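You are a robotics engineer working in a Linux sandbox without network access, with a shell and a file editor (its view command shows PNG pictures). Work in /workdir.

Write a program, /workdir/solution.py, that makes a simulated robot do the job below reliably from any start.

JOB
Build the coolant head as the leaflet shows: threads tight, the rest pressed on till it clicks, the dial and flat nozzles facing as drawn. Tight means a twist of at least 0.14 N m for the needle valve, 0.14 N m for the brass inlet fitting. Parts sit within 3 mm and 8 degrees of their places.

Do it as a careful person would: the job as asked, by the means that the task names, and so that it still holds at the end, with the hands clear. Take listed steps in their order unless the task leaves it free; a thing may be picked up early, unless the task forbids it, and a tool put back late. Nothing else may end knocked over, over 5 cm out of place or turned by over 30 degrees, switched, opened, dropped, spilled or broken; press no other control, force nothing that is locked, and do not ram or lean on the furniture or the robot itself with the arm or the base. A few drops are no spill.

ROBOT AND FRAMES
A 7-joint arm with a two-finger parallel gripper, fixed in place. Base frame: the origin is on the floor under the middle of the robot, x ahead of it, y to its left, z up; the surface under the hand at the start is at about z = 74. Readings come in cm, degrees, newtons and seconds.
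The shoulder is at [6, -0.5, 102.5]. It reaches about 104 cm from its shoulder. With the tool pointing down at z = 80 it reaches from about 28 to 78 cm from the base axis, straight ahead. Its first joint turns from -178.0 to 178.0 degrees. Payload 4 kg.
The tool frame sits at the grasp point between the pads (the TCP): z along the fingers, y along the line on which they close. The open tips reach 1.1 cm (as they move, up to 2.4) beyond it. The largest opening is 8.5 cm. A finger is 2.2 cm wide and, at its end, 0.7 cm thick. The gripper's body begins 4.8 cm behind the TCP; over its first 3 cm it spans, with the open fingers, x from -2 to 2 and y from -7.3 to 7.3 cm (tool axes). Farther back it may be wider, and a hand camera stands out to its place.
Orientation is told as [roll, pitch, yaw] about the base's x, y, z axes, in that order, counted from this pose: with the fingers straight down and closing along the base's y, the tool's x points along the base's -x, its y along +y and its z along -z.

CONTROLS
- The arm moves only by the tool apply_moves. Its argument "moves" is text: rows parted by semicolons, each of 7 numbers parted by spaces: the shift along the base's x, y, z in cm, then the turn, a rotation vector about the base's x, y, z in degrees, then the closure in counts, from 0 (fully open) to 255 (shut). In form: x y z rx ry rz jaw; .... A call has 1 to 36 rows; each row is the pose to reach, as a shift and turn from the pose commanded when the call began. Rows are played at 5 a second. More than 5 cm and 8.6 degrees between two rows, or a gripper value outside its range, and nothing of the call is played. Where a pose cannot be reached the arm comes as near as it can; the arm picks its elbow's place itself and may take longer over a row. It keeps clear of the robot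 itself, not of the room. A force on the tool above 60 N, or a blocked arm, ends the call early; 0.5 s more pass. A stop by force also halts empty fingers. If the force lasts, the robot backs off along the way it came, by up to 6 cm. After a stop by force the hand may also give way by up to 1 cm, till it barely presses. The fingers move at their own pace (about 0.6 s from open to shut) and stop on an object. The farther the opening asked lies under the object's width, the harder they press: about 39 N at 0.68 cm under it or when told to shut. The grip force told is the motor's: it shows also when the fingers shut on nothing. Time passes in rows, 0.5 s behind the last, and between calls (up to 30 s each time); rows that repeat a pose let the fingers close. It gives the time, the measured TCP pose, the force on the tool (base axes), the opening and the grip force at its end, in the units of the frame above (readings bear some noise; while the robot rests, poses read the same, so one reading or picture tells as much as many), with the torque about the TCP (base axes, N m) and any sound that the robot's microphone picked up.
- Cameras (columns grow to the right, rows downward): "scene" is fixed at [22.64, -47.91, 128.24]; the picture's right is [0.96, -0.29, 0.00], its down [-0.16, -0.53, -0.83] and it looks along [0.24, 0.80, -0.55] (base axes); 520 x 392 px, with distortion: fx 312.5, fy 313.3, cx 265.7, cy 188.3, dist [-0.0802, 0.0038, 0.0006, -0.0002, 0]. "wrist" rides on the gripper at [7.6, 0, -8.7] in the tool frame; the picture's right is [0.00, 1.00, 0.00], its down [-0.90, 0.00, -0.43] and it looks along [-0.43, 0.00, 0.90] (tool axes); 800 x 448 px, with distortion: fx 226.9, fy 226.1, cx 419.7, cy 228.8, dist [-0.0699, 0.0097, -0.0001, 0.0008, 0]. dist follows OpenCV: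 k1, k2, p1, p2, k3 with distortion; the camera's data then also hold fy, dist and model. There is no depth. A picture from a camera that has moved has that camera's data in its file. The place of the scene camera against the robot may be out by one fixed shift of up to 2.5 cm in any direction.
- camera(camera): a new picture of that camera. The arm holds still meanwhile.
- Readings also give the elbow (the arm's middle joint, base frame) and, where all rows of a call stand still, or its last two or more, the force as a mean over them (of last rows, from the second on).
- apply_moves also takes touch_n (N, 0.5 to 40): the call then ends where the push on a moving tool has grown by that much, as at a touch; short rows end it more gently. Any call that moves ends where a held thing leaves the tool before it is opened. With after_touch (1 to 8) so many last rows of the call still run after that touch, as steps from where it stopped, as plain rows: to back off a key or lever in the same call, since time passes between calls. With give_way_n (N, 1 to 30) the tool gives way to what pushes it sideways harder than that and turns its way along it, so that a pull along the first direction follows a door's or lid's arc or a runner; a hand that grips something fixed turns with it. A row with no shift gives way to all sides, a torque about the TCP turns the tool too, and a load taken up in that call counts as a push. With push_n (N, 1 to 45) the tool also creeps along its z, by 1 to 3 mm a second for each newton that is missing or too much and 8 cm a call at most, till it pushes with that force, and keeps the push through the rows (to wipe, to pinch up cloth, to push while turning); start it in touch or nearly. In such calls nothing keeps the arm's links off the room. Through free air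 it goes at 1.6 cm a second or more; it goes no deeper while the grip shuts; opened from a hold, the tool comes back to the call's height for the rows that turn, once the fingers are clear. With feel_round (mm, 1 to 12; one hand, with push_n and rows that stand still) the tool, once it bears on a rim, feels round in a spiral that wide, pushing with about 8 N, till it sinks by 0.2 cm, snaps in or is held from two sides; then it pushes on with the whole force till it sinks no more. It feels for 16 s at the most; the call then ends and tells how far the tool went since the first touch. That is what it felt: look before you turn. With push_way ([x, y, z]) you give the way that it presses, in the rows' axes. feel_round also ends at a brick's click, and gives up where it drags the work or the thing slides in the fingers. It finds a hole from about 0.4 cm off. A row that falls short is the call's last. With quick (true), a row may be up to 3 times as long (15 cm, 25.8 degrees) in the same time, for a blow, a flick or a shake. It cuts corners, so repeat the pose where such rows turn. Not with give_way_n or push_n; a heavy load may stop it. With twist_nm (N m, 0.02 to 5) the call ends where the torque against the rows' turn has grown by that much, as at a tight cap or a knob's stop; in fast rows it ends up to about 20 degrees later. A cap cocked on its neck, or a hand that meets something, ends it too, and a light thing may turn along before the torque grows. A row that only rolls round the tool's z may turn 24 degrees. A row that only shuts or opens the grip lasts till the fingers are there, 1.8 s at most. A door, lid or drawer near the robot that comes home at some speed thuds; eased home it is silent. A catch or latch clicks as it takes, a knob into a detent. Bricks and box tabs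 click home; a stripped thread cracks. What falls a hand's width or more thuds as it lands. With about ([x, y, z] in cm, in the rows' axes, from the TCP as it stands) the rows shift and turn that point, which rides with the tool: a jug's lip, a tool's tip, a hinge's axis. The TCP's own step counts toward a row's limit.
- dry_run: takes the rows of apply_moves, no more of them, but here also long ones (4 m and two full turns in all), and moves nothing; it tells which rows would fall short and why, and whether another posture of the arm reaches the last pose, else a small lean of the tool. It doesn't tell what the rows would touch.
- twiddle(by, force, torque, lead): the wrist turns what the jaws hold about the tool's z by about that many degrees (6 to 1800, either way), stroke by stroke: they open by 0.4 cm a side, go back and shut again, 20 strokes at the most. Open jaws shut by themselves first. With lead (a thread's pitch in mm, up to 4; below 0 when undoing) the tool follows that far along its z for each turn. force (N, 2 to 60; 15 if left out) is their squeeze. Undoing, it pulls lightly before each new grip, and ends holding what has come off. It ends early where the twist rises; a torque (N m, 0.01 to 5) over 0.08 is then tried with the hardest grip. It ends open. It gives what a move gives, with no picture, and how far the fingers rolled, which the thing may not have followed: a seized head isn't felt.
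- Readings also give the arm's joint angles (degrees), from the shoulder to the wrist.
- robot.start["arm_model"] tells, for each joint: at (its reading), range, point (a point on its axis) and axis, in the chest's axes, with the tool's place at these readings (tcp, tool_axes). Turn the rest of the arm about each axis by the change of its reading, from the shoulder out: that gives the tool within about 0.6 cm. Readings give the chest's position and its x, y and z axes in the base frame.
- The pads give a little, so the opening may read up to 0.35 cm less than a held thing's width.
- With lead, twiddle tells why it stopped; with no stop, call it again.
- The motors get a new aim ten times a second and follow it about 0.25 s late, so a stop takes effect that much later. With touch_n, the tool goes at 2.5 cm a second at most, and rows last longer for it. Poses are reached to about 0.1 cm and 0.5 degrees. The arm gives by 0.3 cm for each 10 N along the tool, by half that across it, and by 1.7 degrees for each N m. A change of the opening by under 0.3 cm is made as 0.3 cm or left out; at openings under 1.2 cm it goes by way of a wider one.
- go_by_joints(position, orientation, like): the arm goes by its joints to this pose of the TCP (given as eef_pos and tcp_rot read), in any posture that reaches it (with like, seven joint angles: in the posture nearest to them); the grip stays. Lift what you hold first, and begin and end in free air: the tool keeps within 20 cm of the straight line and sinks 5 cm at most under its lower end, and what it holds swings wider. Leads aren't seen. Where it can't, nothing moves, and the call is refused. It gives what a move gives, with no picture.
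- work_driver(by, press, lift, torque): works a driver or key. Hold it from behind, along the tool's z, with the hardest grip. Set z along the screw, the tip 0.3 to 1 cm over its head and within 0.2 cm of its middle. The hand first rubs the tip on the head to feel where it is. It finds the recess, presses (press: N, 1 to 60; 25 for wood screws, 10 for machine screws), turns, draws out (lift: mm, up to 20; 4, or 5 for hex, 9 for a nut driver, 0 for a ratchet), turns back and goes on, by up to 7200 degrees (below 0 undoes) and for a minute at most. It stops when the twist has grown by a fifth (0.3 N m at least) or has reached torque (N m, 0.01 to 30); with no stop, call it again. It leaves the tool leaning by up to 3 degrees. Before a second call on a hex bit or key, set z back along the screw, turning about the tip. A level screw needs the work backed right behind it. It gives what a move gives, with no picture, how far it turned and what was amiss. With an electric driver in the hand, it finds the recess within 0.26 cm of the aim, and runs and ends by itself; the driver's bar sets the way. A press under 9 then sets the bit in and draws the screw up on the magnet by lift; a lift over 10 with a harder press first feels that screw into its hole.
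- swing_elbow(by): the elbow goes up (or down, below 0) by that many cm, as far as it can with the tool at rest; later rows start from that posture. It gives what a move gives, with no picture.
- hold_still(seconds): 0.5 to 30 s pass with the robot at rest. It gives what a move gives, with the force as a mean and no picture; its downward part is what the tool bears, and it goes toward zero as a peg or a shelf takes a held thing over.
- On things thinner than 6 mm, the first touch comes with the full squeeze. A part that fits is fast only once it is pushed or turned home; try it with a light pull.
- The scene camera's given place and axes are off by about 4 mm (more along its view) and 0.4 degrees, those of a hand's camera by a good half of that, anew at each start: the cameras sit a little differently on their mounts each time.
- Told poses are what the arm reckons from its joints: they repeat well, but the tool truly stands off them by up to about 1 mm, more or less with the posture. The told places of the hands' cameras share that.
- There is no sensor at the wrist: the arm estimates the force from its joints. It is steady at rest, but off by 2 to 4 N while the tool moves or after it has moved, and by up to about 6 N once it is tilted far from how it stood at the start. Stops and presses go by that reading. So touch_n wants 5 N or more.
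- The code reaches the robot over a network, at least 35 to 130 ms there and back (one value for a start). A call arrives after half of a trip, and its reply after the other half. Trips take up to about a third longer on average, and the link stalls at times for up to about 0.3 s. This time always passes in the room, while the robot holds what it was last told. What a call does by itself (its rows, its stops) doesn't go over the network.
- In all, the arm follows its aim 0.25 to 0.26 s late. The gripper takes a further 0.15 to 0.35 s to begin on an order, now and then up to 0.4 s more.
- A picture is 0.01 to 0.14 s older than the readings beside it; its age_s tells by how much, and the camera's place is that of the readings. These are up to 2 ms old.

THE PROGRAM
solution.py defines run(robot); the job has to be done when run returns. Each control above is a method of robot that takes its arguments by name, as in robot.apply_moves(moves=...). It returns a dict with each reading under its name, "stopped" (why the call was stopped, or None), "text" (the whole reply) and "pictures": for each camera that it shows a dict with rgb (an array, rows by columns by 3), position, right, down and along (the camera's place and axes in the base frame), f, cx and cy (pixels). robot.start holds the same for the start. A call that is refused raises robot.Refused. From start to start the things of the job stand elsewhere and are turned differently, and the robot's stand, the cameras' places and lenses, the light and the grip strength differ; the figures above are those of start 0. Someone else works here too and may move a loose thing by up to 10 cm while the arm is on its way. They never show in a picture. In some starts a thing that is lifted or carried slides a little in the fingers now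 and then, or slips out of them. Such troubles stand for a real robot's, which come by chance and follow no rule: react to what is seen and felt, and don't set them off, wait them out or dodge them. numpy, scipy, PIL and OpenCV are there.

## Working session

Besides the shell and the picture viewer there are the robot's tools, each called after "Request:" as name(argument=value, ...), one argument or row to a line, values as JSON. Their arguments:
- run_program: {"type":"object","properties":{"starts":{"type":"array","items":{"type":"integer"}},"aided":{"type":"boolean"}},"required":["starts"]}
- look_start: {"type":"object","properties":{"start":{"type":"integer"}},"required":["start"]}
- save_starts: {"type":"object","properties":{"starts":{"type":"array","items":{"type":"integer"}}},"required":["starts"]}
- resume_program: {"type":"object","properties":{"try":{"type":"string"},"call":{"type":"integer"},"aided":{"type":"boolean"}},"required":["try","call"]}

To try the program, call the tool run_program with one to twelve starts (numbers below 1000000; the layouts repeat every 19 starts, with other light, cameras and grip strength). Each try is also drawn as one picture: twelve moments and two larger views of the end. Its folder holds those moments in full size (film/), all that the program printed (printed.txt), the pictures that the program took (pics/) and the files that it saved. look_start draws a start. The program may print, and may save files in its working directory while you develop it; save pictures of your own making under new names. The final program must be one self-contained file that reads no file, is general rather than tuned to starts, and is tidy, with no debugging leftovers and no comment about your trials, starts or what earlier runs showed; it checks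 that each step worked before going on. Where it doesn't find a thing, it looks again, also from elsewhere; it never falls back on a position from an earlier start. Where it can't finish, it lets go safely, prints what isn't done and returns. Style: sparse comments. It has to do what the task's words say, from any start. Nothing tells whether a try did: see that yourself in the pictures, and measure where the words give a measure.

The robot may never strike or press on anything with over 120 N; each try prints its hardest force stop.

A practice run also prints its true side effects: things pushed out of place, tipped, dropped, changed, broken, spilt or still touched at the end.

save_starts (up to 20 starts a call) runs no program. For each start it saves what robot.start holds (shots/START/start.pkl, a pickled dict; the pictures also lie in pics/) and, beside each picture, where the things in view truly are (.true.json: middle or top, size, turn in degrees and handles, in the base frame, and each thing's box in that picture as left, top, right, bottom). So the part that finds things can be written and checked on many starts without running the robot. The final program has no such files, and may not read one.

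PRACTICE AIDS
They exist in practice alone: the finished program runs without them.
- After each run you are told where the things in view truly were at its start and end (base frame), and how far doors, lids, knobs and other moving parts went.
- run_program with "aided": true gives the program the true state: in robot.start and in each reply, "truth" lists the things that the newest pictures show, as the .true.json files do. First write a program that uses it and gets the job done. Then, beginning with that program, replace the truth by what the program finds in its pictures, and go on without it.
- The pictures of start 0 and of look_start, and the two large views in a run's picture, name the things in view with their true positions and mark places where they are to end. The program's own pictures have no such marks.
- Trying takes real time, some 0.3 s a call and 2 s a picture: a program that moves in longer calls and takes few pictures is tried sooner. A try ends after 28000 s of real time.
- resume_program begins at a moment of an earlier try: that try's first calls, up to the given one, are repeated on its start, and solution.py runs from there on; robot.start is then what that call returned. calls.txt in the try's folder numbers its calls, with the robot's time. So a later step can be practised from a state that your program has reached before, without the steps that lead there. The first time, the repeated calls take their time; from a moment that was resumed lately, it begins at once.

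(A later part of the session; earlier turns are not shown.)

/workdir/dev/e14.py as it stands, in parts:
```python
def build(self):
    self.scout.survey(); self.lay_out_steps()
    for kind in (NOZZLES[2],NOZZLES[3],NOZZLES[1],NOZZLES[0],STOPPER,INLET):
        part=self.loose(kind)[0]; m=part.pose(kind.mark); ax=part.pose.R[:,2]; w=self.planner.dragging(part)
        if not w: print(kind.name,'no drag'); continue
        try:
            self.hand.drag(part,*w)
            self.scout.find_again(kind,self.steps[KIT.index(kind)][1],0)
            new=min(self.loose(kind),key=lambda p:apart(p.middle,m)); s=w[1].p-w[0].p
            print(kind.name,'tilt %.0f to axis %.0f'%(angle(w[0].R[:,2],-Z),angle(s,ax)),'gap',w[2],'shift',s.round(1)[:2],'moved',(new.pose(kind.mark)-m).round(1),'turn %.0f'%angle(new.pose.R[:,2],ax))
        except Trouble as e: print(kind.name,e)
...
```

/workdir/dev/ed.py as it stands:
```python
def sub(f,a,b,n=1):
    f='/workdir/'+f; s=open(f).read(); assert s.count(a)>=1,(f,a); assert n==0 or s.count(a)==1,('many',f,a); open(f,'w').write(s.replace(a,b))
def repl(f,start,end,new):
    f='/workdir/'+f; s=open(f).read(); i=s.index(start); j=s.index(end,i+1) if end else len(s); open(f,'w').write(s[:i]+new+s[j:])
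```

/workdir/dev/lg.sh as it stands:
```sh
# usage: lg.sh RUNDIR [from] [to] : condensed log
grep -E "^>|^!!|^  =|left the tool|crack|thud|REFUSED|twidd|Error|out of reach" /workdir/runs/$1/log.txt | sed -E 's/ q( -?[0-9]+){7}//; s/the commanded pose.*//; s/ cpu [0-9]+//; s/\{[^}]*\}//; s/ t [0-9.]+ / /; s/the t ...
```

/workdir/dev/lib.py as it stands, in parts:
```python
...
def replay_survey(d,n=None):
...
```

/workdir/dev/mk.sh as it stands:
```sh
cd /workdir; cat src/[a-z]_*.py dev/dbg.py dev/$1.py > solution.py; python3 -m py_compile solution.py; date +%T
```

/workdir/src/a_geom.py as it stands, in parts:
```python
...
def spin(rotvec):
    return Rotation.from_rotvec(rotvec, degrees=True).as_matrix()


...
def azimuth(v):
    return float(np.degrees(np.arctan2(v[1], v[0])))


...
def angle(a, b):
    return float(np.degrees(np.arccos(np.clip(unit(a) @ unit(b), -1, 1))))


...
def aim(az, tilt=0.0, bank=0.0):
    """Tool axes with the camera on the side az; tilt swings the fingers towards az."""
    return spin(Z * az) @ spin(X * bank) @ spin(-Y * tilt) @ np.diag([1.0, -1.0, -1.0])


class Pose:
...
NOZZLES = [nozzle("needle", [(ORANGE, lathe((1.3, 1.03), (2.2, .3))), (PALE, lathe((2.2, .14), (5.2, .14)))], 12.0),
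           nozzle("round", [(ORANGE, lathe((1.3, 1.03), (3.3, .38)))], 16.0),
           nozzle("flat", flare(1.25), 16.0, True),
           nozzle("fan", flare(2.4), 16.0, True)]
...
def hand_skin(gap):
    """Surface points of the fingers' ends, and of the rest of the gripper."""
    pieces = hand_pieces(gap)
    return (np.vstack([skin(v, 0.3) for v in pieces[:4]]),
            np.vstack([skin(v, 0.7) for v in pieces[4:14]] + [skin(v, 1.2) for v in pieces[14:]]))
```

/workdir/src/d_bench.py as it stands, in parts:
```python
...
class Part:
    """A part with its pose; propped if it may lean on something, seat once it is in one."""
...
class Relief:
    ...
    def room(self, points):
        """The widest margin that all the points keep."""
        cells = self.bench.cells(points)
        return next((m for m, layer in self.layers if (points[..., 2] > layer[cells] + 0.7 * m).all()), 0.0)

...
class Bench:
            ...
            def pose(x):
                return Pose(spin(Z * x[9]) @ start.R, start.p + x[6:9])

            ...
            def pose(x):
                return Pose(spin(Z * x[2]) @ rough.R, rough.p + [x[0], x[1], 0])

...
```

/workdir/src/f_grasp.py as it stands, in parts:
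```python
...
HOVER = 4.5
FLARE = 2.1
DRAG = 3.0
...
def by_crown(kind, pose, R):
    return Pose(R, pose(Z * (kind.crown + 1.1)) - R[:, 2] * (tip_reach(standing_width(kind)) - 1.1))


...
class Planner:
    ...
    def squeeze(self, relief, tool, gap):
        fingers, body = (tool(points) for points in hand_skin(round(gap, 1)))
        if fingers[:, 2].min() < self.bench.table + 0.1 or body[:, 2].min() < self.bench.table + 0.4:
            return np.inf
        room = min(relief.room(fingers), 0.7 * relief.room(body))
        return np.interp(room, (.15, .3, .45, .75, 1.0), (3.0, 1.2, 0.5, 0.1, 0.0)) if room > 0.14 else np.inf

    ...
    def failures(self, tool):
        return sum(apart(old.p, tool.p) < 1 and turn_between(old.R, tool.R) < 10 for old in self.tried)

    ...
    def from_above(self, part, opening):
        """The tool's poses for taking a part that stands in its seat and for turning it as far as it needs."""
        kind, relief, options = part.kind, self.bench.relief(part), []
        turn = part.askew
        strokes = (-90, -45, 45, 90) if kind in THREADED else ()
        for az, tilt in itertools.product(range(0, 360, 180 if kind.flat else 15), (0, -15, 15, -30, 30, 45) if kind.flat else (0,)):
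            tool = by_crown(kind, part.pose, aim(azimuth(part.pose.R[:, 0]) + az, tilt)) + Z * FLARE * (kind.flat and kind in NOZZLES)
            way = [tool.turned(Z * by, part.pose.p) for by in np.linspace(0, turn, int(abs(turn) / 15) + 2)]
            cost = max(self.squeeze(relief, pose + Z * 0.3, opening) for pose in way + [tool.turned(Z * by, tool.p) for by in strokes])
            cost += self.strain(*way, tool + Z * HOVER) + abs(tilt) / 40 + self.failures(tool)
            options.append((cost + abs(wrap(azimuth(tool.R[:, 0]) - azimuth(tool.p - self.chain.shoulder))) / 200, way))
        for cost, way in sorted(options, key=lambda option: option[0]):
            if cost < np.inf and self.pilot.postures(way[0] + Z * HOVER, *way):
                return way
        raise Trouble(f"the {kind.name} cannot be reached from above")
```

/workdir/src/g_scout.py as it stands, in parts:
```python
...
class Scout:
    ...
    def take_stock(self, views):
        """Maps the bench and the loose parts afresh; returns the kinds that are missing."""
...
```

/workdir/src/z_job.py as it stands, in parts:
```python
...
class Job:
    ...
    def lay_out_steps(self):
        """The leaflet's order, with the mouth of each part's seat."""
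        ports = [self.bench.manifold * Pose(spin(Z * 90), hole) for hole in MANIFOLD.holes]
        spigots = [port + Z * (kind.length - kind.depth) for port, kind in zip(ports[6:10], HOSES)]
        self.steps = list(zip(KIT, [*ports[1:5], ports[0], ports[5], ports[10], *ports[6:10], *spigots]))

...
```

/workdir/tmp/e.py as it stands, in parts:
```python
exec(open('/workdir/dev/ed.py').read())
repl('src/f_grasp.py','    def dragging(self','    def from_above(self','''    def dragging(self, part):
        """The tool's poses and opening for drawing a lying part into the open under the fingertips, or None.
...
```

Request:
resume_program(
  try="038_start70",
  call=617,
  aided=true,
)

```text
start 70: the program ran to its end; ended at 1746 s after 133 calls; force stops 0; side effects: none; picture: runs/039_start70/film.png
truly, at the start (base frame, cm): needle valve middle [42.7, 35.2, 75.1], turned 118.0 degrees; needle valve middle [63.9, 58.6, 75.1], turned 122.0 degrees; needle valve middle [45.9, 47.9, 75.1], turned 93.0 degrees; needle valve middle [46.9, 56.9, 75.1], turned 135.0 degrees; brass inlet fitting middle [55.5, 54.2, 75.2], turned -147.0 degrees; black stopper middle [56.9, 21.9, 75.0], turned -178.0 degrees; pressure gauge middle [63.6, 15.7, 75.1], turned 2.0 degrees; stub coolant hose middle [66.0, -34.6, 75.0], turned 50.0 degrees; short coolant hose middle [62.9, -2.6, 79.6], turned -96.0 degrees; medium coolant hose middle [61.3, -17.0, 81.1], turned -96.0 degrees; long coolant hose middle [62.3, -7.4, 82.5], turned -96.0 degrees; needle nozzle middle [38.5, -11.1, 74.7], turned 128.0 degrees; round nozzle middle [79.2, -15.9, 74.9], turned -17.0 degrees; flat nozzle middle [51.5, -4.6, 74.8], turned 71.0 degrees; fan nozzle middle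 [72.8, -6.6, 74.8], turned -7.0 degrees; valve block middle [59.0, 43.2, 75.2], turned -92.0 degrees
truly, at the end (base frame, cm): needle valve middle [49.2, 12.3, 78.3], turned -115.0 degrees; needle valve middle [49.2, 6.9, 78.3], turned -132.0 degrees; needle valve middle [49.2, 23.1, 78.3], turned -167.0 degrees; needle valve middle [49.2, 17.7, 78.3], turned -109.0 degrees; brass inlet fitting middle [51.5, 28.5, 78.8], turned 151.0 degrees; black stopper middle [49.2, 1.5, 77.4], turned 149.0 degrees; pressure gauge middle [53.8, 1.5, 79.4], turned -90.0 degrees; stub coolant hose middle [53.8, 23.1, 79.2], turned -43.0 degrees; short coolant hose middle [53.8, 17.7, 80.7], turned -6.0 degrees; medium coolant hose middle [53.8, 12.3, 82.1], turned -82.0 degrees; long coolant hose middle [53.8, 6.9, 83.6], turned 174.0 degrees; needle nozzle middle [53.7, 23.0, 84.3], turned 154.0 degrees; round nozzle middle [53.8, 17.7, 86.3], turned 120.0 degrees; flat nozzle middle [53.8, 12.3, 89.4], turned 87.0 degrees; fan nozzle middle [53.7, 6.9, 92.4], turned 90.0 degrees; hose block middle [62.3, -7.4, 75.2], turned -96.0 degrees
1, 3.8], 'yaw': 82.0, 'tilt': 1, 'foot_top_z': [87.5, 91.3]}] -> [{'name': 'flat nozzle', 'centre': [53.8, 12.3, 89.4], 'size': [2.5, 2.1, 3.8], 'yaw': 86.0, 'tilt': 1, 'foot_top_z': [87.5, 91.3]}] gap 1.44
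2.7 0 9 [{'name': 'flat nozzle', 'centre': [53.8, 12.3, 89.4], 'size': [2.5, 2.1, 3.8], 'yaw': 99.0, 'tilt': 0, 'foot_top_z': [87.5, 91.3]}] -> [{'name': 'flat nozzle', 'centre': [53.8, 12.3, 89.4], 'size': [2.5, 2.1, 3.8], 'yaw': 90.0, 'tilt': 1, 'foot_top_z': [87.5, 91.3]}] gap 1.0
2.7 0 -9 [{'name': 'flat nozzle', 'centre': [53.8, 12.3, 89.4], 'size': [2.5, 2.1, 3.8], 'yaw': 81.0, 'tilt': 0, 'foot_top_z': [87.5, 91.3]}] -> [{'name': 'flat nozzle', 'centre': [53.8, 12.3, 89.4], 'size': [2.5, 2.1, 3.8], 'yaw': 91.0, 'tilt': 0, 'foot_top_z': [87.5, 91.3]}] gap 1.04
2.7 15 9 [{'name': 'flat nozzle', 'centre': [53.8, 12.3, 89.4], 'size': [2.5, 2.1, 3.8], 'yaw': 99.0, 'tilt': 1, 'foot_top_z': [87.5, 91.3]}] -> [{'name': 'flat nozzle', 'centre': [53.8, 12.3, 89.4], 'size': [2.5, 2.1, 3.8], 'yaw': 94.0, 'tilt': 0, 'foot_top_z': [87.5, 91.3]}] gap 1.16
2.7 15 -9 [{'name': 'flat nozzle', 'centre': [53.8, 12.3, 89.4], 'size': [2.5, 2.1, 3.8], 'yaw': 81.0, 'tilt': 1, 'foot_top_z': [87.5, 91.3]}] -> [{'name': 'flat nozzle', 'centre': [53.8, 12.3, 89.4], 'size': [2.5, 2.1, 3.8], 'yaw': 87.0, 'tilt': 1, 'foot_top_z': [87.5, 91.4]}] gap 1.16
3.1 0 9 [{'name': 'flat nozzle', 'centre': [53.8, 12.3, 89.4], 'size': [2.5, 2.1, 3.8], 'yaw': 99.0, 'tilt': 1, 'foot_top_z': [87.5, 91.3]}] -> [{'name': 'flat nozzle', 'centre': [53.8, 12.3, 89.4], 'size': [2.5, 2.1, 3.8], 'yaw': 91.0, 'tilt': 0, 'foot_top_z': [87.5, 91.3]}] gap 0.8
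3.1 0 -9 [{'name': 'flat nozzle', 'centre': [53.8, 12.3, 89.4], 'size': [2.5, 2.1, 3.8], 'yaw': 82.0, 'tilt': 1, 'foot_top_z': [87.5, 91.4]}] -> [{'name': 'flat nozzle', 'centre': [53.8, 12.3, 89.4], 'size': [2.5, 2.1, 3.8], 'yaw': 90.0, 'tilt': 1, 'foot_top_z': [87.5, 91.3]}] gap 0.8
3.1 15 9 [{'name': 'flat nozzle', 'centre': [53.8, 12.3, 89.4], 'size': [2.5, 2.1, 3.8], 'yaw': 99.0, 'tilt': 0, 'foot_top_z': [87.5, 91.3]}] -> [{'name': 'flat nozzle', 'centre': [53.8, 12.3, 89.4], 'size': [2.5, 2.1, 3.8], 'yaw': 93.0, 'tilt': 1, 'foot_top_z': [87.5, 91.3]}] gap 0.92
3.1 15 -9 [{'name': 'flat nozzle', 'centre': [53.8, 12.3, 89.4], 'size': [2.5, 2.1, 3.8], 'yaw': 81.0, 'tilt': 1, 'foot_top_z': [87.5, 91.3]}] -> [{'name': 'flat nozzle', 'centre': [53.8, 12.3, 89.4], 'size': [2.5, 2.1, 3.8], 'yaw': 87.0, 'tilt': 1, 'foot_top_z': [87.5, 91.4]}] gap 0.92
```

```bash
cd /workdir; python3 - <<'E'
exec(open('/workdir/dev/ed.py').read())
sub('src/f_grasp.py','FLARE = 2.1','FLARE = 2.7')
sub('src/f_grasp.py','abs(tilt) / 40 + self.failures(tool)','abs(tilt) / (12 if kind in NOZZLES else 40) + self.failures(tool)')
E
cat dev/lib.py; cat tmp/p11.py | head -40; ls shots | tr '\n' ' '
```

```text
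import glob,json,sys,pickle,time
for f in sorted(glob.glob('/workdir/src/[a-z]_*.py')): exec(compile(open(f).read(),f,'exec'))
np.set_printoptions(precision=2,suppress=True,linewidth=170)
CT=np.array([[0,1,0],[-.9029,0,-.4299],[-.4299,0,.9029]]).T
def loadpic(path):
    p=json.load(open(path+'.json')); p['rgb']=cv2.imread(path+'.png')[...,::-1].copy(); return p
def loadview(path,eye,gap=8.5):
    p=loadpic(path)
    R=Rotation.from_matrix(np.array([p[k] for k in ('right','down','along')]).T@CT.T).as_matrix()
    return View(p,eye,Pose(R,np.array(p['position'])-R@LENS),gap)
def save(path,rgb): cv2.imwrite(path,np.ascontiguousarray(rgb[...,::-1]))
def mont(ims,c):
    h,w=max(i.shape[0] for i in ims),max(i.shape[1] for i in ims)
    r=(len(ims)+c-1)//c
    o=np.zeros((r*h,c*w,3),np.uint8)
    for k,i in enumerate(ims):
        o[k//c*h:k//c*h+i.shape[0],k%c*w:k%c*w+i.shape[1]]=i
    return o
def overlay(view,kind,pose,size=320,pad=1.0,rgb=None):
    uv=view.project(pose(kind.points)); c=(uv.min(0)+uv.max(0))/2; h=(uv.max(0)-uv.min(0)).max()/2+pad*view.scale(pose.p); k=size/2/h
    M=np.array([[k,0,size/2-k*c[0]],[0,k,size/2-k*c[1]]])
    im=cv2.warpAffine(view.rgb if rgb is None else rgb,M,(size,size),flags=cv2.INTER_CUBIC)
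    for _,v in kind.pieces:
        cv2.polylines(im,[cv2.convexHull(np.round(((view.project(pose(v))-c)*k+size/2)*16).astype(np.int32))],True,(0,255,0),1,cv2.LINE_AA,4)
    return im
def truth(s):
    T={}
    for c in ('scene','wrist'):
        for t in json.load(open(f'/workdir/shots/{s%19}/pics/000_{c}.true.json'))['things']: T[(t['name'],tuple(t['centre']))]=t
    return list(T.values())
def folder(n): return [d for d in sorted(glob.glob(f'/workdir/runs/01[567]_start{n}'))][-1]
class Dummy:
    class Refused(Exception): pass
    def __init__(s,n): s.start=pickle.load(open((glob.glob(f'/workdir/shots/{n}/start.pkl')+[f'/workdir/shots/{n%19}/start.pkl'])[0],'rb'))
def survey_views(n,job):
    F=[f[:-4] for f in sorted(glob.glob(folder(n)+'/pics/*_wrist.png')) if not f.split('/')[-1].startswith('000')]
    return [loadview(f,job.arm.eye) for f in F]
def tname(kind): return {'inlet fitting':'inlet','stopper':'stopper'}.get(kind.name,kind.name.replace(' hose',' coolant hose'))
def restore(n):
    job=Job(Dummy(n)); b=job.bench; d=pickle.load(open(f'/workdir/tmp/b{n}.pkl','rb')); e=job.arm.eye
    e.shift,e.turn,e.bench=d['eye']; b.floor=d['floor'].astype(np.float32); b.usable=d['usable']; b.table=d['table']; b.manifold=Pose(*d['man'])
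    b.fixtures=[([MANIFOLD,VALVE_BLOCK,HOSE_BLOCK][i],Pose(R,p)) for i,R,p in d['fix']]
    b.parts=[Part(KIT[i],Pose(R,p),pr) for i,R,p,pr in d['parts']]
    return job
def tint(view):
    pal=np.array([[255,0,0],[220,220,0],[255,130,0],[0,80,255],[160,0,200],[255,255,255],[50,50,50]],np.float32)
    return np.clip(view.maps@pal,0,255).astype(np.uint8)
def topmap(b,k=0.4):
    h=b.relief().heights-b.table
    im=cv2.applyColorMap(np.clip(h/30*255,0,255).astype(np.uint8),cv2.COLORMAP_JET)[...,::-1].copy()
    im[h<-1]=(90,90,90); im[(h<-1)&b.usable]=(200,190,170)
    for p in b.others():
        a,c=[tuple(int(v) for v in b.cells(p.pose(Z*z))[::-1]) for z in (p.kind.length,0)]
        cv2.circle(im,c,4,(255,0,255),-1)
    for r in (50,70,90): cv2.circle(im,(750,750),int(r/CELL),(0,0,0),1)
    im=im[750:1500,150:1400][::-1,::-1]
    return cv2.resize(im,None,fx=k,fy=k,interpolation=cv2.INTER_AREA)
def replay_survey(d,n=None):
    s=int(d.split('start')[-1]); d='/workdir/runs/'+d; job=Job(Dummy(s)); b=job.bench
    n=n or int(re.search(r'stock (\d+)',open(d+'/log.txt').read())[1])
    F=sorted(glob.glob(d+'/pics/*_wrist.png'),key=lambda f:int(f.split('/')[-1].split('_')[0]))[1:]
    views=[loadview(f[:-4],job.arm.eye) for f in F[:n]]
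    for v in views:
        if not b.manifold: b.find_manifold(v)
    b.calibrate(views); job.arm.eye.learn_bench(views)
    return job,views,F
exec(open('/workdir/dev/lib.py').read())
d='033_start53'
job,views,F=replay_survey(d); b=job.bench; job.scout.take_stock(views); job.lay_out_steps(); pl=job.planner
L=open('/workdir/runs/'+d+'/log.txt').read()
for kind in (NOZZLES[2],NOZZLES[3],NOZZLES[1],NOZZLES[0],STOPPER):
    i=L.index('> find_again '+kind.name); n=L[:i].count(' camera\n')
    V=[loadview(f[:-4],job.arm.eye) for f in F[n:n+3]]
    Scout.views_of=lambda s,*a:V
    job.loose(kind)[0].lose(); job.scout.find_again(kind,job.steps[KIT.index(kind)][1],0); print(kind.name,[(p.middle,p.propped) for p in job.loose(kind)])
b.parts=[p for p in b.parts if p.kind is not STOPPER]
for spot in b.candidates(STOPPER,V,6):
    m=b.identify(STOPPER,spot,V); print(spot,'%.2f %.2f'%(m.likeness,m.sight),m.gain,len(b.best_views(V,spot,3)))
v=V[0]; im=v.rgb.copy(); im[v.hand]=im[v.hand]//2+np.array([0,90,0],np.uint8)
print([ (x,z,v.project(v.tool([x,2.2,z])).round()) for x,z in ((2,-5.8),(2,-4.8),(2,-5.3),(2,-5.0))])
save('/workdir/tmp/v.png',cv2.resize(im[350:448,300:540],None,fx=3,fy=3))
save('/workdir/tmp/v.png',topmap(b,.6))
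0 1 10 11 12 13 14 15 16 17 18 2 3 4 5 53 58 6 7 8 9 
```

```bash
cd /workdir; cat > tmp/q2.py <<'E'
exec(open('/workdir/dev/lib.py').read())
for d in ('038_start70','038_start68'):
    job,views,F=replay_survey(d); b=job.bench; job.scout.take_stock(views); job.lay_out_steps(); pl=job.planner
    b.parts=[]
    for kind,seat in job.steps:
        p=Part(kind,seat-Z*kind.depth); p.seat=seat; p.fast=True; b.parts.append(p)
    for part in b.parts[-2:]:
        relief=b.relief(part)
        for off in (-12,-8,0,8,12):
            part.pose=part.seat*Pose(spin(Z*off),-Z*.9)
            w=pl.from_above(part,3.2)
            t=by_crown(part.kind,part.pose,aim(azimuth(part.pose.R[:,0]),0))+Z*FLARE
            f,bd=(( t+Z*.3)(x) for x in hand_skin(3.2))
            print(d,part.kind.name,off,'tilt %.0f'%angle(w[0].R[:,2],-Z),'sq',pl.squeeze(relief,t+Z*.3,3.2),relief.room(f),relief.room(bd))
E
python3 tmp/q2.py
```

```text
038_start70 flat nozzle -12 tilt 0 sq 0.40000000000000013 1.5 0.75
038_start70 flat nozzle -8 tilt 0 sq 0.40000000000000013 1.5 0.75
038_start70 flat nozzle 0 tilt 0 sq 0.0 1.5 1.5
038_start70 flat nozzle 8 tilt 0 sq 0.40000000000000013 1.5 0.75
038_start70 flat nozzle 12 tilt 0 sq 0.40000000000000013 1.5 0.75
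038_start70 fan nozzle -12 tilt 0 sq 0.0 1.5 1.5
038_start70 fan nozzle -8 tilt 0 sq 0.0 1.5 1.5
038_start70 fan nozzle 0 tilt 0 sq 0.0 1.5 1.5
038_start70 fan nozzle 8 tilt 0 sq 0.0 1.5 1.5
038_start70 fan nozzle 12 tilt 0 sq 0.0 1.5 1.5
038_start68 flat nozzle -12 tilt 0 sq 0.40000000000000013 1.5 0.75
038_start68 flat nozzle -8 tilt 0 sq 0.40000000000000013 1.5 0.75
038_start68 flat nozzle 0 tilt 0 sq 0.0 1.5 1.5
038_start68 flat nozzle 8 tilt 0 sq 0.40000000000000013 1.5 0.75
038_start68 flat nozzle 12 tilt 0 sq 0.40000000000000013 1.5 0.75
038_start68 fan nozzle -12 tilt 0 sq 0.0 1.5 1.5
038_start68 fan nozzle -8 tilt 0 sq 0.0 1.5 1.5
038_start68 fan nozzle 0 tilt 0 sq 0.0 1.5 1.5
038_start68 fan nozzle 8 tilt 0 sq 0.0 1.5 1.5
038_start68 fan nozzle 12 tilt 0 sq 0.0 1.5 1.5
```

```bash
cd /workdir; sh dev/mk.sh j1; cat > dev/sm.sh <<'E'
# usage: sm.sh RUN : troubles of each start
for d in /workdir/runs/$1_start*; do echo "== $(basename $d): $(tail -1 $d/printed.txt)"; sh /workdir/dev/lg.sh $(basename $d) | grep -E "^!!|left the tool|crack|thud|^> (drag|make_room|move_aside|find_again)|Error" | cut -c1-110 | sed -E 's/.*(the held thing left the tool|thud|crack).*/   \1/' | uniq -c | sed -E 's/^ +1 //; s/^ +//' | tr '\n' ';'; echo; done
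E
```

```text
23:51:43
```

Request:
run_program(
  starts=[73,74,75,76,77,78,79,80],
)

```text
start 73: the program ran to its end; ended at 1860 s after 698 calls; force stops 0; side effects: none; picture: runs/040_start73/film.png
truly, at the start (base frame, cm): needle valve middle [79.5, -20.9, 75.1], turned -12.0 degrees; needle valve middle [67.1, -24.3, 75.1], turned -137.0 degrees; needle valve middle [62.4, -37.3, 75.1], turned 115.0 degrees; needle valve middle [52.7, -18.5, 75.1], turned -179.0 degrees; brass inlet fitting middle [69.0, 1.8, 75.2], turned 4.0 degrees; black stopper middle [46.1, -18.9, 75.0], turned 55.0 degrees; pressure gauge middle [30.2, -35.3, 75.1], turned 17.0 degrees; stub coolant hose middle [21.8, -66.3, 75.0], turned -61.0 degrees; short coolant hose middle [43.7, -51.1, 79.6], turned -135.0 degrees; medium coolant hose middle [33.5, -61.2, 81.1], turned -135.0 degrees; long coolant hose middle [40.3, -54.4, 82.5], turned -135.0 degrees; needle nozzle middle [31.6, -51.1, 74.7], turned 162.0 degrees; round nozzle middle [57.6, -43.8, 74.9], turned -125.0 degrees; flat nozzle middle [39.9, -27.2, 74.8], turned -116.0 degrees; fan nozzle middle [23.1, -27.0, 74.8], turned 71.0 degrees; hose block middle [40.3, -54.4, 75.2], turned -135.0 degrees
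truly, at the end (base frame, cm): needle valve middle [54.7, -22.0, 78.3], turned 140.0 degrees; needle valve middle [47.0, -29.6, 78.3], turned 171.0 degrees; needle valve middle [50.8, -25.8, 78.3], turned -172.0 degrees; needle valve middle [43.2, -33.4, 78.3], turned -174.0 degrees; brass inlet fitting middle [60.1, -19.8, 78.8], turned 166.0 degrees; black stopper middle [39.4, -37.3, 77.4], turned -175.0 degrees; pressure gauge middle [42.6, -40.5, 79.4], turned -135.0 degrees; stub coolant hose middle [57.9, -25.2, 79.2], turned -167.0 degrees; short coolant hose middle [54.1, -29.1, 80.7], turned -14.0 degrees; medium coolant hose middle [50.3, -32.9, 82.1], turned -165.0 degrees; long coolant hose middle [46.5, -36.7, 83.6], turned -180.0 degrees; needle nozzle middle [57.9, -25.3, 84.3], turned 139.0 degrees; round nozzle middle [54.1, -29.1, 86.3], turned 165.0 degrees; flat nozzle middle [50.3, -32.9, 89.4], turned 45.0 degrees; fan nozzle middle [46.5, -36.7, 92.3], turned 45.0 degrees; hose block middle [40.3, -54.4, 75.2], turned -135.0 degrees
trying again: the inlet fitting is not where it was
the coolant head is built

start 74: the program ran to its end; ended at 1897 s after 720 calls; force stops 0; side effects: none; picture: runs/040_start74/film.png
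truly, at the start (base frame, cm): needle valve middle [66.9, 36.0, 75.1], turned -169.0 degrees; needle valve middle [61.8, 66.3, 75.1], turned 108.0 degrees; needle valve middle [67.3, 27.7, 75.1], turned 86.0 degrees; needle valve middle [65.2, 44.6, 75.1], turned 141.0 degrees; brass inlet fitting middle [44.4, 60.4, 75.2], turned -54.0 degrees; black stopper middle [60.9, 32.8, 75.0], turned 11.0 degrees; pressure gauge middle [77.6, 6.3, 75.1], turned -8.0 degrees; stub coolant hose middle [66.5, 18.2, 75.0], turned -17.0 degrees; short coolant hose middle [61.5, 11.2, 79.6], turned -83.0 degrees; medium coolant hose middle [63.2, -3.1, 81.1], turned -83.0 degrees; long coolant hose middle [62.0, 6.4, 82.5], turned -83.0 degrees; needle nozzle middle [42.9, 9.5, 74.7], turned -171.0 degrees; round nozzle middle [44.6, 2.6, 74.9], turned 139.0 degrees; flat nozzle middle [45.0, -6.2, 74.8], turned 33.0 degrees; fan nozzle middle [51.0, -17.4, 74.8], turned 147.0 degrees; hose block middle [62.0, 6.4, 75.2], turned -83.0 degrees
truly, at the end (base frame, cm): needle valve middle [49.2, 27.7, 78.3], turned -94.0 degrees; needle valve middle [49.2, 33.1, 78.3], turned -112.0 degrees; needle valve middle [49.2, 16.9, 78.3], turned -116.0 degrees; needle valve middle [49.2, 22.3, 78.3], turned -115.0 degrees; brass inlet fitting middle [51.5, 38.5, 78.8], turned -135.0 degrees; black stopper middle [49.2, 11.5, 77.4], turned 140.0 degrees; pressure gauge middle [53.8, 11.5, 79.4], turned -90.0 degrees; stub coolant hose middle [53.8, 33.1, 79.2], turned -131.0 degrees; short coolant hose middle [53.8, 27.7, 80.7], turned 20.0 degrees; medium coolant hose middle [53.8, 22.3, 82.1], turned -48.0 degrees; long coolant hose middle [53.8, 16.9, 83.6], turned -66.0 degrees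; needle nozzle middle [53.8, 33.1, 84.3], turned 24.0 degrees; round nozzle middle [53.8, 27.7, 86.3], turned 180.0 degrees; flat nozzle middle [53.8, 22.3, 89.4], turned 90.0 degrees; fan nozzle middle [53.8, 16.9, 92.3], turned 90.0 degrees; hose block middle [62.0, 6.4, 75.2], turned -83.0 degrees
trying again: on the way, the held thing left the tool; the commanded pose is now the measured one
trying again: the pressure gauge is not where it was
trying again: on the way, the held thing left the tool; the commanded pose is now the measured one
the coolant head is built

start 75: the program ran to its end; ended at 1648 s after 609 calls; force stops 0; side effects: none; picture: runs/040_start75/film.png
truly, at the start (base frame, cm): needle valve middle [44.8, 49.5, 75.1], turned 22.0 degrees; needle valve middle [61.9, 40.9, 75.1], turned -142.0 degrees; needle valve middle [60.1, 20.6, 75.1], turned -51.0 degrees; needle valve middle [46.0, 67.2, 75.1], turned 162.0 degrees; brass inlet fitting middle [65.5, 31.6, 75.2], turned 25.0 degrees; black stopper middle [60.3, 36.6, 75.0], turned -151.0 degrees; pressure gauge middle [67.5, 27.1, 75.1], turned 0.0 degrees; stub coolant hose middle [48.2, -19.2, 75.0], turned 153.0 degrees; short coolant hose middle [60.6, 0.6, 79.6], turned -88.0 degrees; medium coolant hose middle [61.1, -13.8, 81.1], turned -88.0 degrees; long coolant hose middle [60.7, -4.2, 82.5], turned -88.0 degrees; needle nozzle middle [50.4, -4.2, 74.7], turned -59.0 degrees; round nozzle middle [70.5, -14.4, 74.9], turned -119.0 degrees; flat nozzle middle [66.9, 14.0, 74.8], turned -46.0 degrees; fan nozzle middle [45.4, 7.6, 74.8], turned 10.0 degrees; hose block middle [60.7, -4.2, 75.2], turned -88.0 degrees
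truly, at the end (base frame, cm): needle valve middle [49.2, 33.1, 78.3], turned -139.0 degrees; needle valve middle [49.2, 22.3, 78.3], turned -131.0 degrees; needle valve middle [49.2, 27.7, 78.3], turned -108.0 degrees; needle valve middle [49.2, 16.9, 78.3], turned -128.0 degrees; brass inlet fitting middle [51.5, 38.5, 78.8], turned -131.0 degrees; black stopper middle [49.2, 11.5, 77.4], turned -27.0 degrees; pressure gauge middle [53.8, 11.5, 79.4], turned -89.0 degrees; stub coolant hose middle [53.8, 33.1, 79.2], turned -64.0 degrees; short coolant hose middle [53.8, 27.7, 80.7], turned 17.0 degrees; medium coolant hose middle [53.8, 22.3, 82.1], turned 121.0 degrees; long coolant hose middle [53.8, 16.9, 83.6], turned 107.0 degrees; needle nozzle middle [53.8, 33.1, 84.3], turned -163.0 degrees; round nozzle middle [53.9, 27.7, 86.3], turned -175.0 degrees; flat nozzle middle [53.8, 22.3, 89.4], turned 90.0 degrees; fan nozzle middle [53.8, 16.9, 92.3], turned 90.0 degrees; hose block middle [60.7, -4.2, 75.2], turned -88.0 degrees
the coolant head is built

start 76: the program ran to its end; ended at 1587 s after 577 calls; force stops 0; side effects: none; picture: runs/040_start76/film.png
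truly, at the start (base frame, cm): needle valve middle [46.4, 34.4, 75.1], turned -153.0 degrees; needle valve middle [49.1, 22.6, 75.1], turned -143.0 degrees; needle valve middle [67.4, 28.3, 75.1], turned -86.0 degrees; needle valve middle [67.1, 20.2, 75.1], turned 118.0 degrees; brass inlet fitting middle [69.7, 36.9, 75.2], turned -151.0 degrees; black stopper middle [65.8, 13.6, 75.0], turned 24.0 degrees; pressure gauge middle [43.0, 16.0, 75.1], turned 87.0 degrees; stub coolant hose middle [53.4, -13.3, 75.0], turned -111.0 degrees; short coolant hose middle [68.3, -1.6, 79.6], turned -90.0 degrees; medium coolant hose middle [68.4, -16.0, 81.1], turned -90.0 degrees; long coolant hose middle [68.4, -6.4, 82.5], turned -90.0 degrees; needle nozzle middle [62.0, -25.1, 74.7], turned 77.0 degrees; round nozzle middle [45.1, 1.6, 74.9], turned -97.0 degrees; flat nozzle middle [42.3, -8.6, 74.8], turned -61.0 degrees; fan nozzle middle [68.9, -23.3, 74.8], turned -7.0 degrees; hose block middle [68.4, -6.4, 75.2], turned -90.0 degrees
truly, at the end (base frame, cm): needle valve middle [54.2, 28.1, 78.3], turned -107.0 degrees; needle valve middle [54.2, 11.9, 78.3], turned -123.0 degrees; needle valve middle [54.2, 22.7, 78.3], turned -148.0 degrees; needle valve middle [54.2, 17.3, 78.3], turned -135.0 degrees; brass inlet fitting middle [56.5, 33.5, 78.8], turned -135.0 degrees; black stopper middle [54.2, 6.5, 77.4], turned -88.0 degrees; pressure gauge middle [58.8, 6.5, 79.4], turned -90.0 degrees; stub coolant hose middle [58.8, 28.1, 79.2], turned -166.0 degrees; short coolant hose middle [58.8, 22.7, 80.7], turned 16.0 degrees; medium coolant hose middle [58.8, 17.3, 82.1], turned 104.0 degrees; long coolant hose middle [58.8, 11.9, 83.6], turned 101.0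 degrees; needle nozzle middle [58.7, 28.1, 84.3], turned 178.0 degrees; round nozzle middle [58.8, 22.7, 86.3], turned 156.0 degrees; flat nozzle middle [58.8, 17.3, 89.4], turned 90.0 degrees; fan nozzle middle [58.8, 11.9, 92.3], turned 90.0 degrees; hose block middle [68.3, -6.4, 75.2], turned -90.0 degrees
the coolant head is built

start 77: the program ran to its end; ended at 1763 s after 659 calls; force stops 0; side effects: none; picture: runs/040_start77/film.png
truly, at the start (base frame, cm): needle valve middle [46.8, 39.7, 75.1], turned -103.0 degrees; needle valve middle [64.5, 63.3, 75.1], turned 110.0 degrees; needle valve middle [45.9, 59.7, 75.1], turned 160.0 degrees; needle valve middle [69.0, 31.7, 75.1], turned -84.0 degrees; brass inlet fitting middle [58.1, 59.7, 75.2], turned 166.0 degrees; black stopper middle [39.7, 31.8, 75.0], turned -163.0 degrees; pressure gauge middle [63.1, 33.3, 75.1], turned -53.0 degrees; stub coolant hose middle [66.8, 11.1, 75.0], turned -20.0 degrees; short coolant hose middle [60.8, -1.0, 79.6], turned -97.0 degrees; medium coolant hose middle [58.9, -15.3, 81.1], turned -97.0 degrees; long coolant hose middle [60.1, -5.8, 82.5], turned -97.0 degrees; needle nozzle middle [69.8, 1.7, 74.7], turned -39.0 degrees; round nozzle middle [44.3, -29.2, 74.9], turned -25.0 degrees; flat nozzle middle [58.2, 25.3, 74.8], turned 29.0 degrees; fan nozzle middle [58.4, -27.9, 74.8], turned 47.0 degrees; hose block middle [60.1, -5.8, 75.2], turned -97.0 degrees
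truly, at the end (base frame, cm): needle valve middle [49.2, 22.7, 78.3], turned -130.0 degrees; needle valve middle [49.2, 17.3, 78.3], turned -93.0 degrees; needle valve middle [49.2, 28.1, 78.3], turned 180.0 degrees; needle valve middle [49.2, 11.9, 78.3], turned -124.0 degrees; brass inlet fitting middle [51.5, 33.5, 78.8], turned -133.0 degrees; black stopper middle [49.2, 6.5, 77.4], turned -116.0 degrees; pressure gauge middle [53.8, 6.5, 79.4], turned -90.0 degrees; stub coolant hose middle [53.8, 28.1, 79.2], turned -43.0 degrees; short coolant hose middle [53.8, 22.7, 80.7], turned 8.0 degrees; medium coolant hose middle [53.8, 17.3, 82.1], turned 96.0 degrees; long coolant hose middle [53.8, 11.9, 83.6], turned 94.0 degrees; needle nozzle middle [53.7, 28.1, 84.3], turned 151.0 degrees; round nozzle middle [53.7, 22.7, 86.3], turned 171.0 degrees; flat nozzle middle [53.8, 17.3, 89.4], turned 90.0 degrees; fan nozzle middle [53.8, 11.9, 92.3], turned 90.0 degrees; hose block middle [60.1, -5.8, 75.2], turned -97.0 degrees
the coolant head is built

start 78: the program did not end by itself; ended at 66 s after 42 calls; force stops 0; side effects: none; picture: runs/040_start78/film.png
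truly, at the start (base frame, cm): needle valve middle [73.8, 14.8, 75.1], turned -78.0 degrees; needle valve middle [61.0, 19.1, 75.3], turned 103.0 degrees; needle valve middle [52.3, 39.9, 75.1], turned 71.0 degrees; needle valve middle [69.0, 39.8, 75.1], turned 135.0 degrees; brass inlet fitting middle [69.2, 33.6, 75.2], turned 71.0 degrees; black stopper middle [69.8, 4.4, 75.0], turned -89.0 degrees; pressure gauge middle [74.8, -32.5, 75.1], turned -79.0 degrees; stub coolant hose middle [71.8, -22.1, 75.0], turned 70.0 degrees; short coolant hose middle [65.3, -15.7, 79.6], turned -97.0 degrees; medium coolant hose middle [63.6, -30.0, 81.1], turned -97.0 degrees; long coolant hose middle [64.7, -20.5, 82.5], turned -97.0 degrees; needle nozzle middle [52.4, -43.0, 74.7], turned -142.0 degrees; round nozzle middle [41.9, -15.0, 74.9], turned 91.0 degrees; flat nozzle middle [64.5, 0.0, 74.8], turned 139.0 degrees; fan nozzle middle [42.2, -36.2, 74.8], turned 103.0 degrees; valve block middle [61.0, 29.5, 75.2], turned -90.0 degrees
truly, at the end (base frame, cm): needle valve middle [73.8, 14.8, 75.1], turned -78.0 degrees; needle valve middle [69.0, 39.8, 75.1], turned 135.0 degrees; brass inlet fitting middle [69.2, 33.6, 75.2], turned 71.0 degrees; black stopper middle [69.8, 4.4, 75.0], turned -89.0 degrees; pressure gauge middle [74.8, -32.5, 75.1], turned -79.0 degrees; stub coolant hose middle [71.8, -22.1, 75.0], turned 70.0 degrees; short coolant hose middle [65.3, -15.7, 79.6], turned -97.0 degrees; medium coolant hose middle [63.6, -30.0, 81.1], turned -97.0 degrees; long coolant hose middle [64.7, -20.5, 82.5], turned -97.0 degrees; needle nozzle middle [52.4, -43.0, 74.7], turned -142.0 degrees; round nozzle middle [41.9, -15.0, 74.9], turned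 91.0 degrees; flat nozzle middle [64.5, 0.0, 74.8], turned 139.0 degrees; fan nozzle middle [42.2, -36.2, 74.8], turned 103.0 degrees; hose block middle [64.7, -20.5, 75.2], turned -97.0 degrees

start 79: the program ran to its end; ended at 1823 s after 688 calls; force stops 0; side effects: none; picture: runs/040_start79/film.png
truly, at the start (base frame, cm): needle valve middle [67.3, 25.2, 75.1], turned 58.0 degrees; needle valve middle [51.5, 24.4, 75.1], turned 121.0 degrees; needle valve middle [76.0, 6.5, 75.1], turned 63.0 degrees; needle valve middle [52.8, 40.1, 75.1], turned 24.0 degrees; brass inlet fitting middle [76.9, 14.8, 75.2], turned 12.0 degrees; black stopper middle [75.9, 44.4, 75.0], turned -125.0 degrees; pressure gauge middle [80.0, -11.1, 75.1], turned -148.0 degrees; stub coolant hose middle [63.1, -13.9, 75.0], turned -96.0 degrees; short coolant hose middle [72.0, -10.2, 79.6], turned -90.0 degrees; medium coolant hose middle [72.0, -24.6, 81.1], turned -90.0 degrees; long coolant hose middle [72.0, -15.0, 82.5], turned -90.0 degrees; needle nozzle middle [81.1, -29.0, 74.7], turned 177.0 degrees; round nozzle middle [52.2, -32.1, 74.9], turned -83.0 degrees; flat nozzle middle [51.5, 4.0, 74.8], turned -151.0 degrees; fan nozzle middle [64.2, -32.4, 74.8], turned 115.0 degrees; valve block middle [66.0, 39.5, 75.2], turned -90.0 degrees
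truly, at the end (base frame, cm): needle valve middle [59.2, 1.9, 78.3], turned -130.0 degrees; needle valve middle [59.2, 7.3, 78.3], turned -128.0 degrees; needle valve middle [59.2, 12.7, 78.3], turned -163.0 degrees; needle valve middle [59.2, 18.1, 78.3], turned -152.0 degrees; brass inlet fitting middle [61.5, 23.5, 78.8], turned -78.0 degrees; black stopper middle [59.2, -3.5, 77.4], turned -175.0 degrees; pressure gauge middle [63.8, -3.5, 79.4], turned -90.0 degrees; stub coolant hose middle [63.8, 18.1, 79.2], turned -61.0 degrees; short coolant hose middle [63.8, 12.7, 80.7], turned 1.0 degrees; medium coolant hose middle [63.8, 7.3, 82.1], turned -14.0 degrees; long coolant hose middle [63.8, 1.9, 83.6], turned -80.0 degrees; needle nozzle middle [63.8, 18.1, 84.3], turned -177.0 degrees; round nozzle middle [63.9, 12.5, 86.4], turned 167.0 degrees; flat nozzle middle [63.8, 7.3, 89.4], turned 90.0 degrees; fan nozzle middle [63.8, 1.9, 92.3], turned 90.0 degrees; hose block middle [72.0, -15.0, 75.2], turned -90.0 degrees
trying again: on the way, the held thing left the tool; the commanded pose is now the measured one
the coolant head is built

start 80: the program ran to its end; ended at 1809 s after 727 calls; force stops 0; side effects: none; picture: runs/040_start80/film.png
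truly, at the start (base frame, cm): needle valve middle [46.7, 36.7, 75.1], turned 133.0 degrees; needle valve middle [47.1, 31.4, 75.1], turned 166.0 degrees; needle valve middle [59.2, 46.4, 75.1], turned -171.0 degrees; needle valve middle [48.6, 21.3, 75.1], turned 11.0 degrees; brass inlet fitting middle [72.4, 17.7, 75.2], turned 18.0 degrees; black stopper middle [66.9, 49.0, 75.0], turned -84.0 degrees; pressure gauge middle [63.6, -30.3, 75.1], turned -162.0 degrees; stub coolant hose middle [45.1, -14.4, 75.0], turned -77.0 degrees; short coolant hose middle [65.9, -5.5, 79.6], turned -102.0 degrees; medium coolant hose middle [62.8, -19.5, 81.1], turned -102.0 degrees; long coolant hose middle [64.8, -10.1, 82.5], turned -102.0 degrees; needle nozzle middle [53.7, -32.0, 74.7], turned 119.0 degrees; round nozzle middle [51.8, -42.8, 74.9], turned -166.0 degrees; flat nozzle middle [73.8, 7.3, 74.8], turned 103.0 degrees; fan nozzle middle [44.0, -32.5, 74.8], turned -156.0 degrees; valve block middle [60.7, 35.9, 75.2], turned -101.0 degrees
truly, at the end (base frame, cm): needle valve middle [54.2, 2.3, 78.3], turned 39.0 degrees; needle valve middle [54.2, 7.7, 78.3], turned -133.0 degrees; needle valve middle [54.2, -3.1, 78.3], turned -145.0 degrees; needle valve middle [54.2, 13.1, 78.3], turned -116.0 degrees; brass inlet fitting middle [56.5, 18.5, 78.8], turned -121.0 degrees; black stopper middle [54.2, -8.5, 77.4], turned 175.0 degrees; pressure gauge middle [58.8, -8.5, 79.4], turned -90.0 degrees; stub coolant hose middle [58.8, 13.1, 79.2], turned -157.0 degrees; short coolant hose middle [58.8, 7.7, 80.7], turned -12.0 degrees; medium coolant hose middle [58.8, 2.3, 82.1], turned -102.0 degrees; long coolant hose middle [58.8, -3.1, 83.6],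 turned -103.0 degrees; needle nozzle middle [58.8, 13.2, 84.3], turned 162.0 degrees; round nozzle middle [58.8, 7.7, 86.3], turned 144.0 degrees; flat nozzle middle [58.8, 2.3, 89.4], turned 90.0 degrees; fan nozzle middle [58.8, -3.1, 92.3], turned 91.0 degrees; hose block middle [64.9, -10.1, 75.2], turned -103.0 degrees
trying again: on the way, the held thing left the tool; the commanded pose is now the measured one
trying again: the inlet fitting is not where it was
trying again: the fan nozzle did not go into its seat
the coolant head is built
```

```bash
cd /workdir; ls runs/040_start78; cat runs/040_start78/printed.txt | tail; tail -8 runs/040_start78/log.txt | cut -c1-200; tail -4 runs/040_start78/calls.txt | cut -c1-200; sh dev/sm.sh 040
```

```text
calls.txt
film
film.png
log.txt
pics
printed.txt
solution.py
   #36 camera
   #37 go_by dq 0 t 61.9 p 71.73 2.57 100.84 q 2 32 0 74 0 48 0 F -0.5 -0.1 -0.6 gap 8.51
   #38 camera
   #39 go_by dq 1 t 64.2 p 66.28 -26.45 100.99 q -23 32 1 74 -1 48 1 F -1.1 0.2 -1.9 gap 8.51
   #40 camera
   #41 go_by dq 1 t 66.3 p 48.57 -50.18 100.91 q -50 32 1 74 -2 48 2 F -0.2 0.1 -1.5 gap 8.51
   #42 camera
> take_stock  cpu 6
39 64.2 s go_by_joints
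40 64.3 s camera
41 66.3 s go_by_joints
42 66.4 s camera
== 040_start73: the coolant head is built
!! take the inlet fitting is not where it was;> find_again inlet fitting ;
== 040_start74: the coolant head is built
2    the held thing left the tool;> find_again stopper ;!! take the pressure gauge is not where it was;> find_again pressure gauge ;2    the held thing left the tool;> find_again needle nozzle ;
== 040_start75: the coolant head is built

== 040_start76: the coolant head is built

== 040_start77: the coolant head is built
> move_aside flat nozzle G(r1.6 c0.0 t0 w4.0 o6.4 sq0);
== 040_start78: 

== 040_start79: the coolant head is built
2    the held thing left the tool;> find_again inlet fitting ;
== 040_start80: the coolant head is built
2    the held thing left the tool;> find_again valve ;!! take the inlet fitting is not where it was;> find_again inlet fitting ;!! insert the fan nozzle did not go into its seat;
```

```bash
cd /workdir; cat > tmp/q3.py <<'E'
exec(open('/workdir/dev/lib.py').read())
import resource,faulthandler
faulthandler.enable(); faulthandler.dump_traceback_later(200,exit=True)
d=sys.argv[1]
n=len(glob.glob('/workdir/runs/'+d+'/pics/*_wrist.png'))-1
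mem=lambda:resource.getrusage(resource.RUSAGE_SELF).ru_maxrss//1024
job,views,F=replay_survey(d,int(sys.argv[2]) if len(sys.argv)>2 else n); print(len(views),'mem',mem(),flush=True)
b=job.bench
for name in 'find_blocks map_surroundings search'.split():
    def w(f,name=name):
        def g(*a):
            t=time.time(); r=f(*a); print(name,'%.1f s'%(time.time()-t),'mem',mem(),flush=True); return r
        return g
    setattr(Bench,name,w(getattr(Bench,name)))
print(job.scout.take_stock(views))
for p in b.parts: print(p.kind.name,p.middle)
E
python3 tmp/q3.py 040_start78 2>&1 | tail -40; free -m; ulimit -a | grep -i -E "mem|virt"
```

```text
14 mem 240
find_blocks 1.6 s mem 348
map_surroundings 0.6 s mem 351
search 15.7 s mem 543
map_surroundings 0.6 s mem 543
[]
medium hose [ 63.58 -29.89  81.15]
long hose [ 64.75 -20.36  82.6 ]
short hose [ 65.34 -15.6   79.7 ]
stub hose [ 71.84 -22.37  75.08]
needle valve [73.81 14.77 75.2 ]
needle valve [69.04 39.69 75.2 ]
needle valve [52.35 39.76 75.2 ]
needle valve [61.07 19.04 75.35]
pressure gauge [ 74.8  -32.59  75.15]
inlet fitting [69.25 33.5  75.35]
stopper [69.78  4.32 75.05]
flat nozzle [64.6  -0.06 74.88]
round nozzle [ 41.91 -15.1   74.95]
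needle nozzle [ 52.45 -43.02  74.79]
fan nozzle [ 42.23 -36.3   74.88]
               total        used        free      shared  buff/cache   available
Mem:            3984         329        3414          13         469        3655
Swap:              0           0           0
max locked memory           (kbytes, -l) 8192
max memory size             (kbytes, -m) unlimited
virtual memory              (kbytes, -v) unlimited
```

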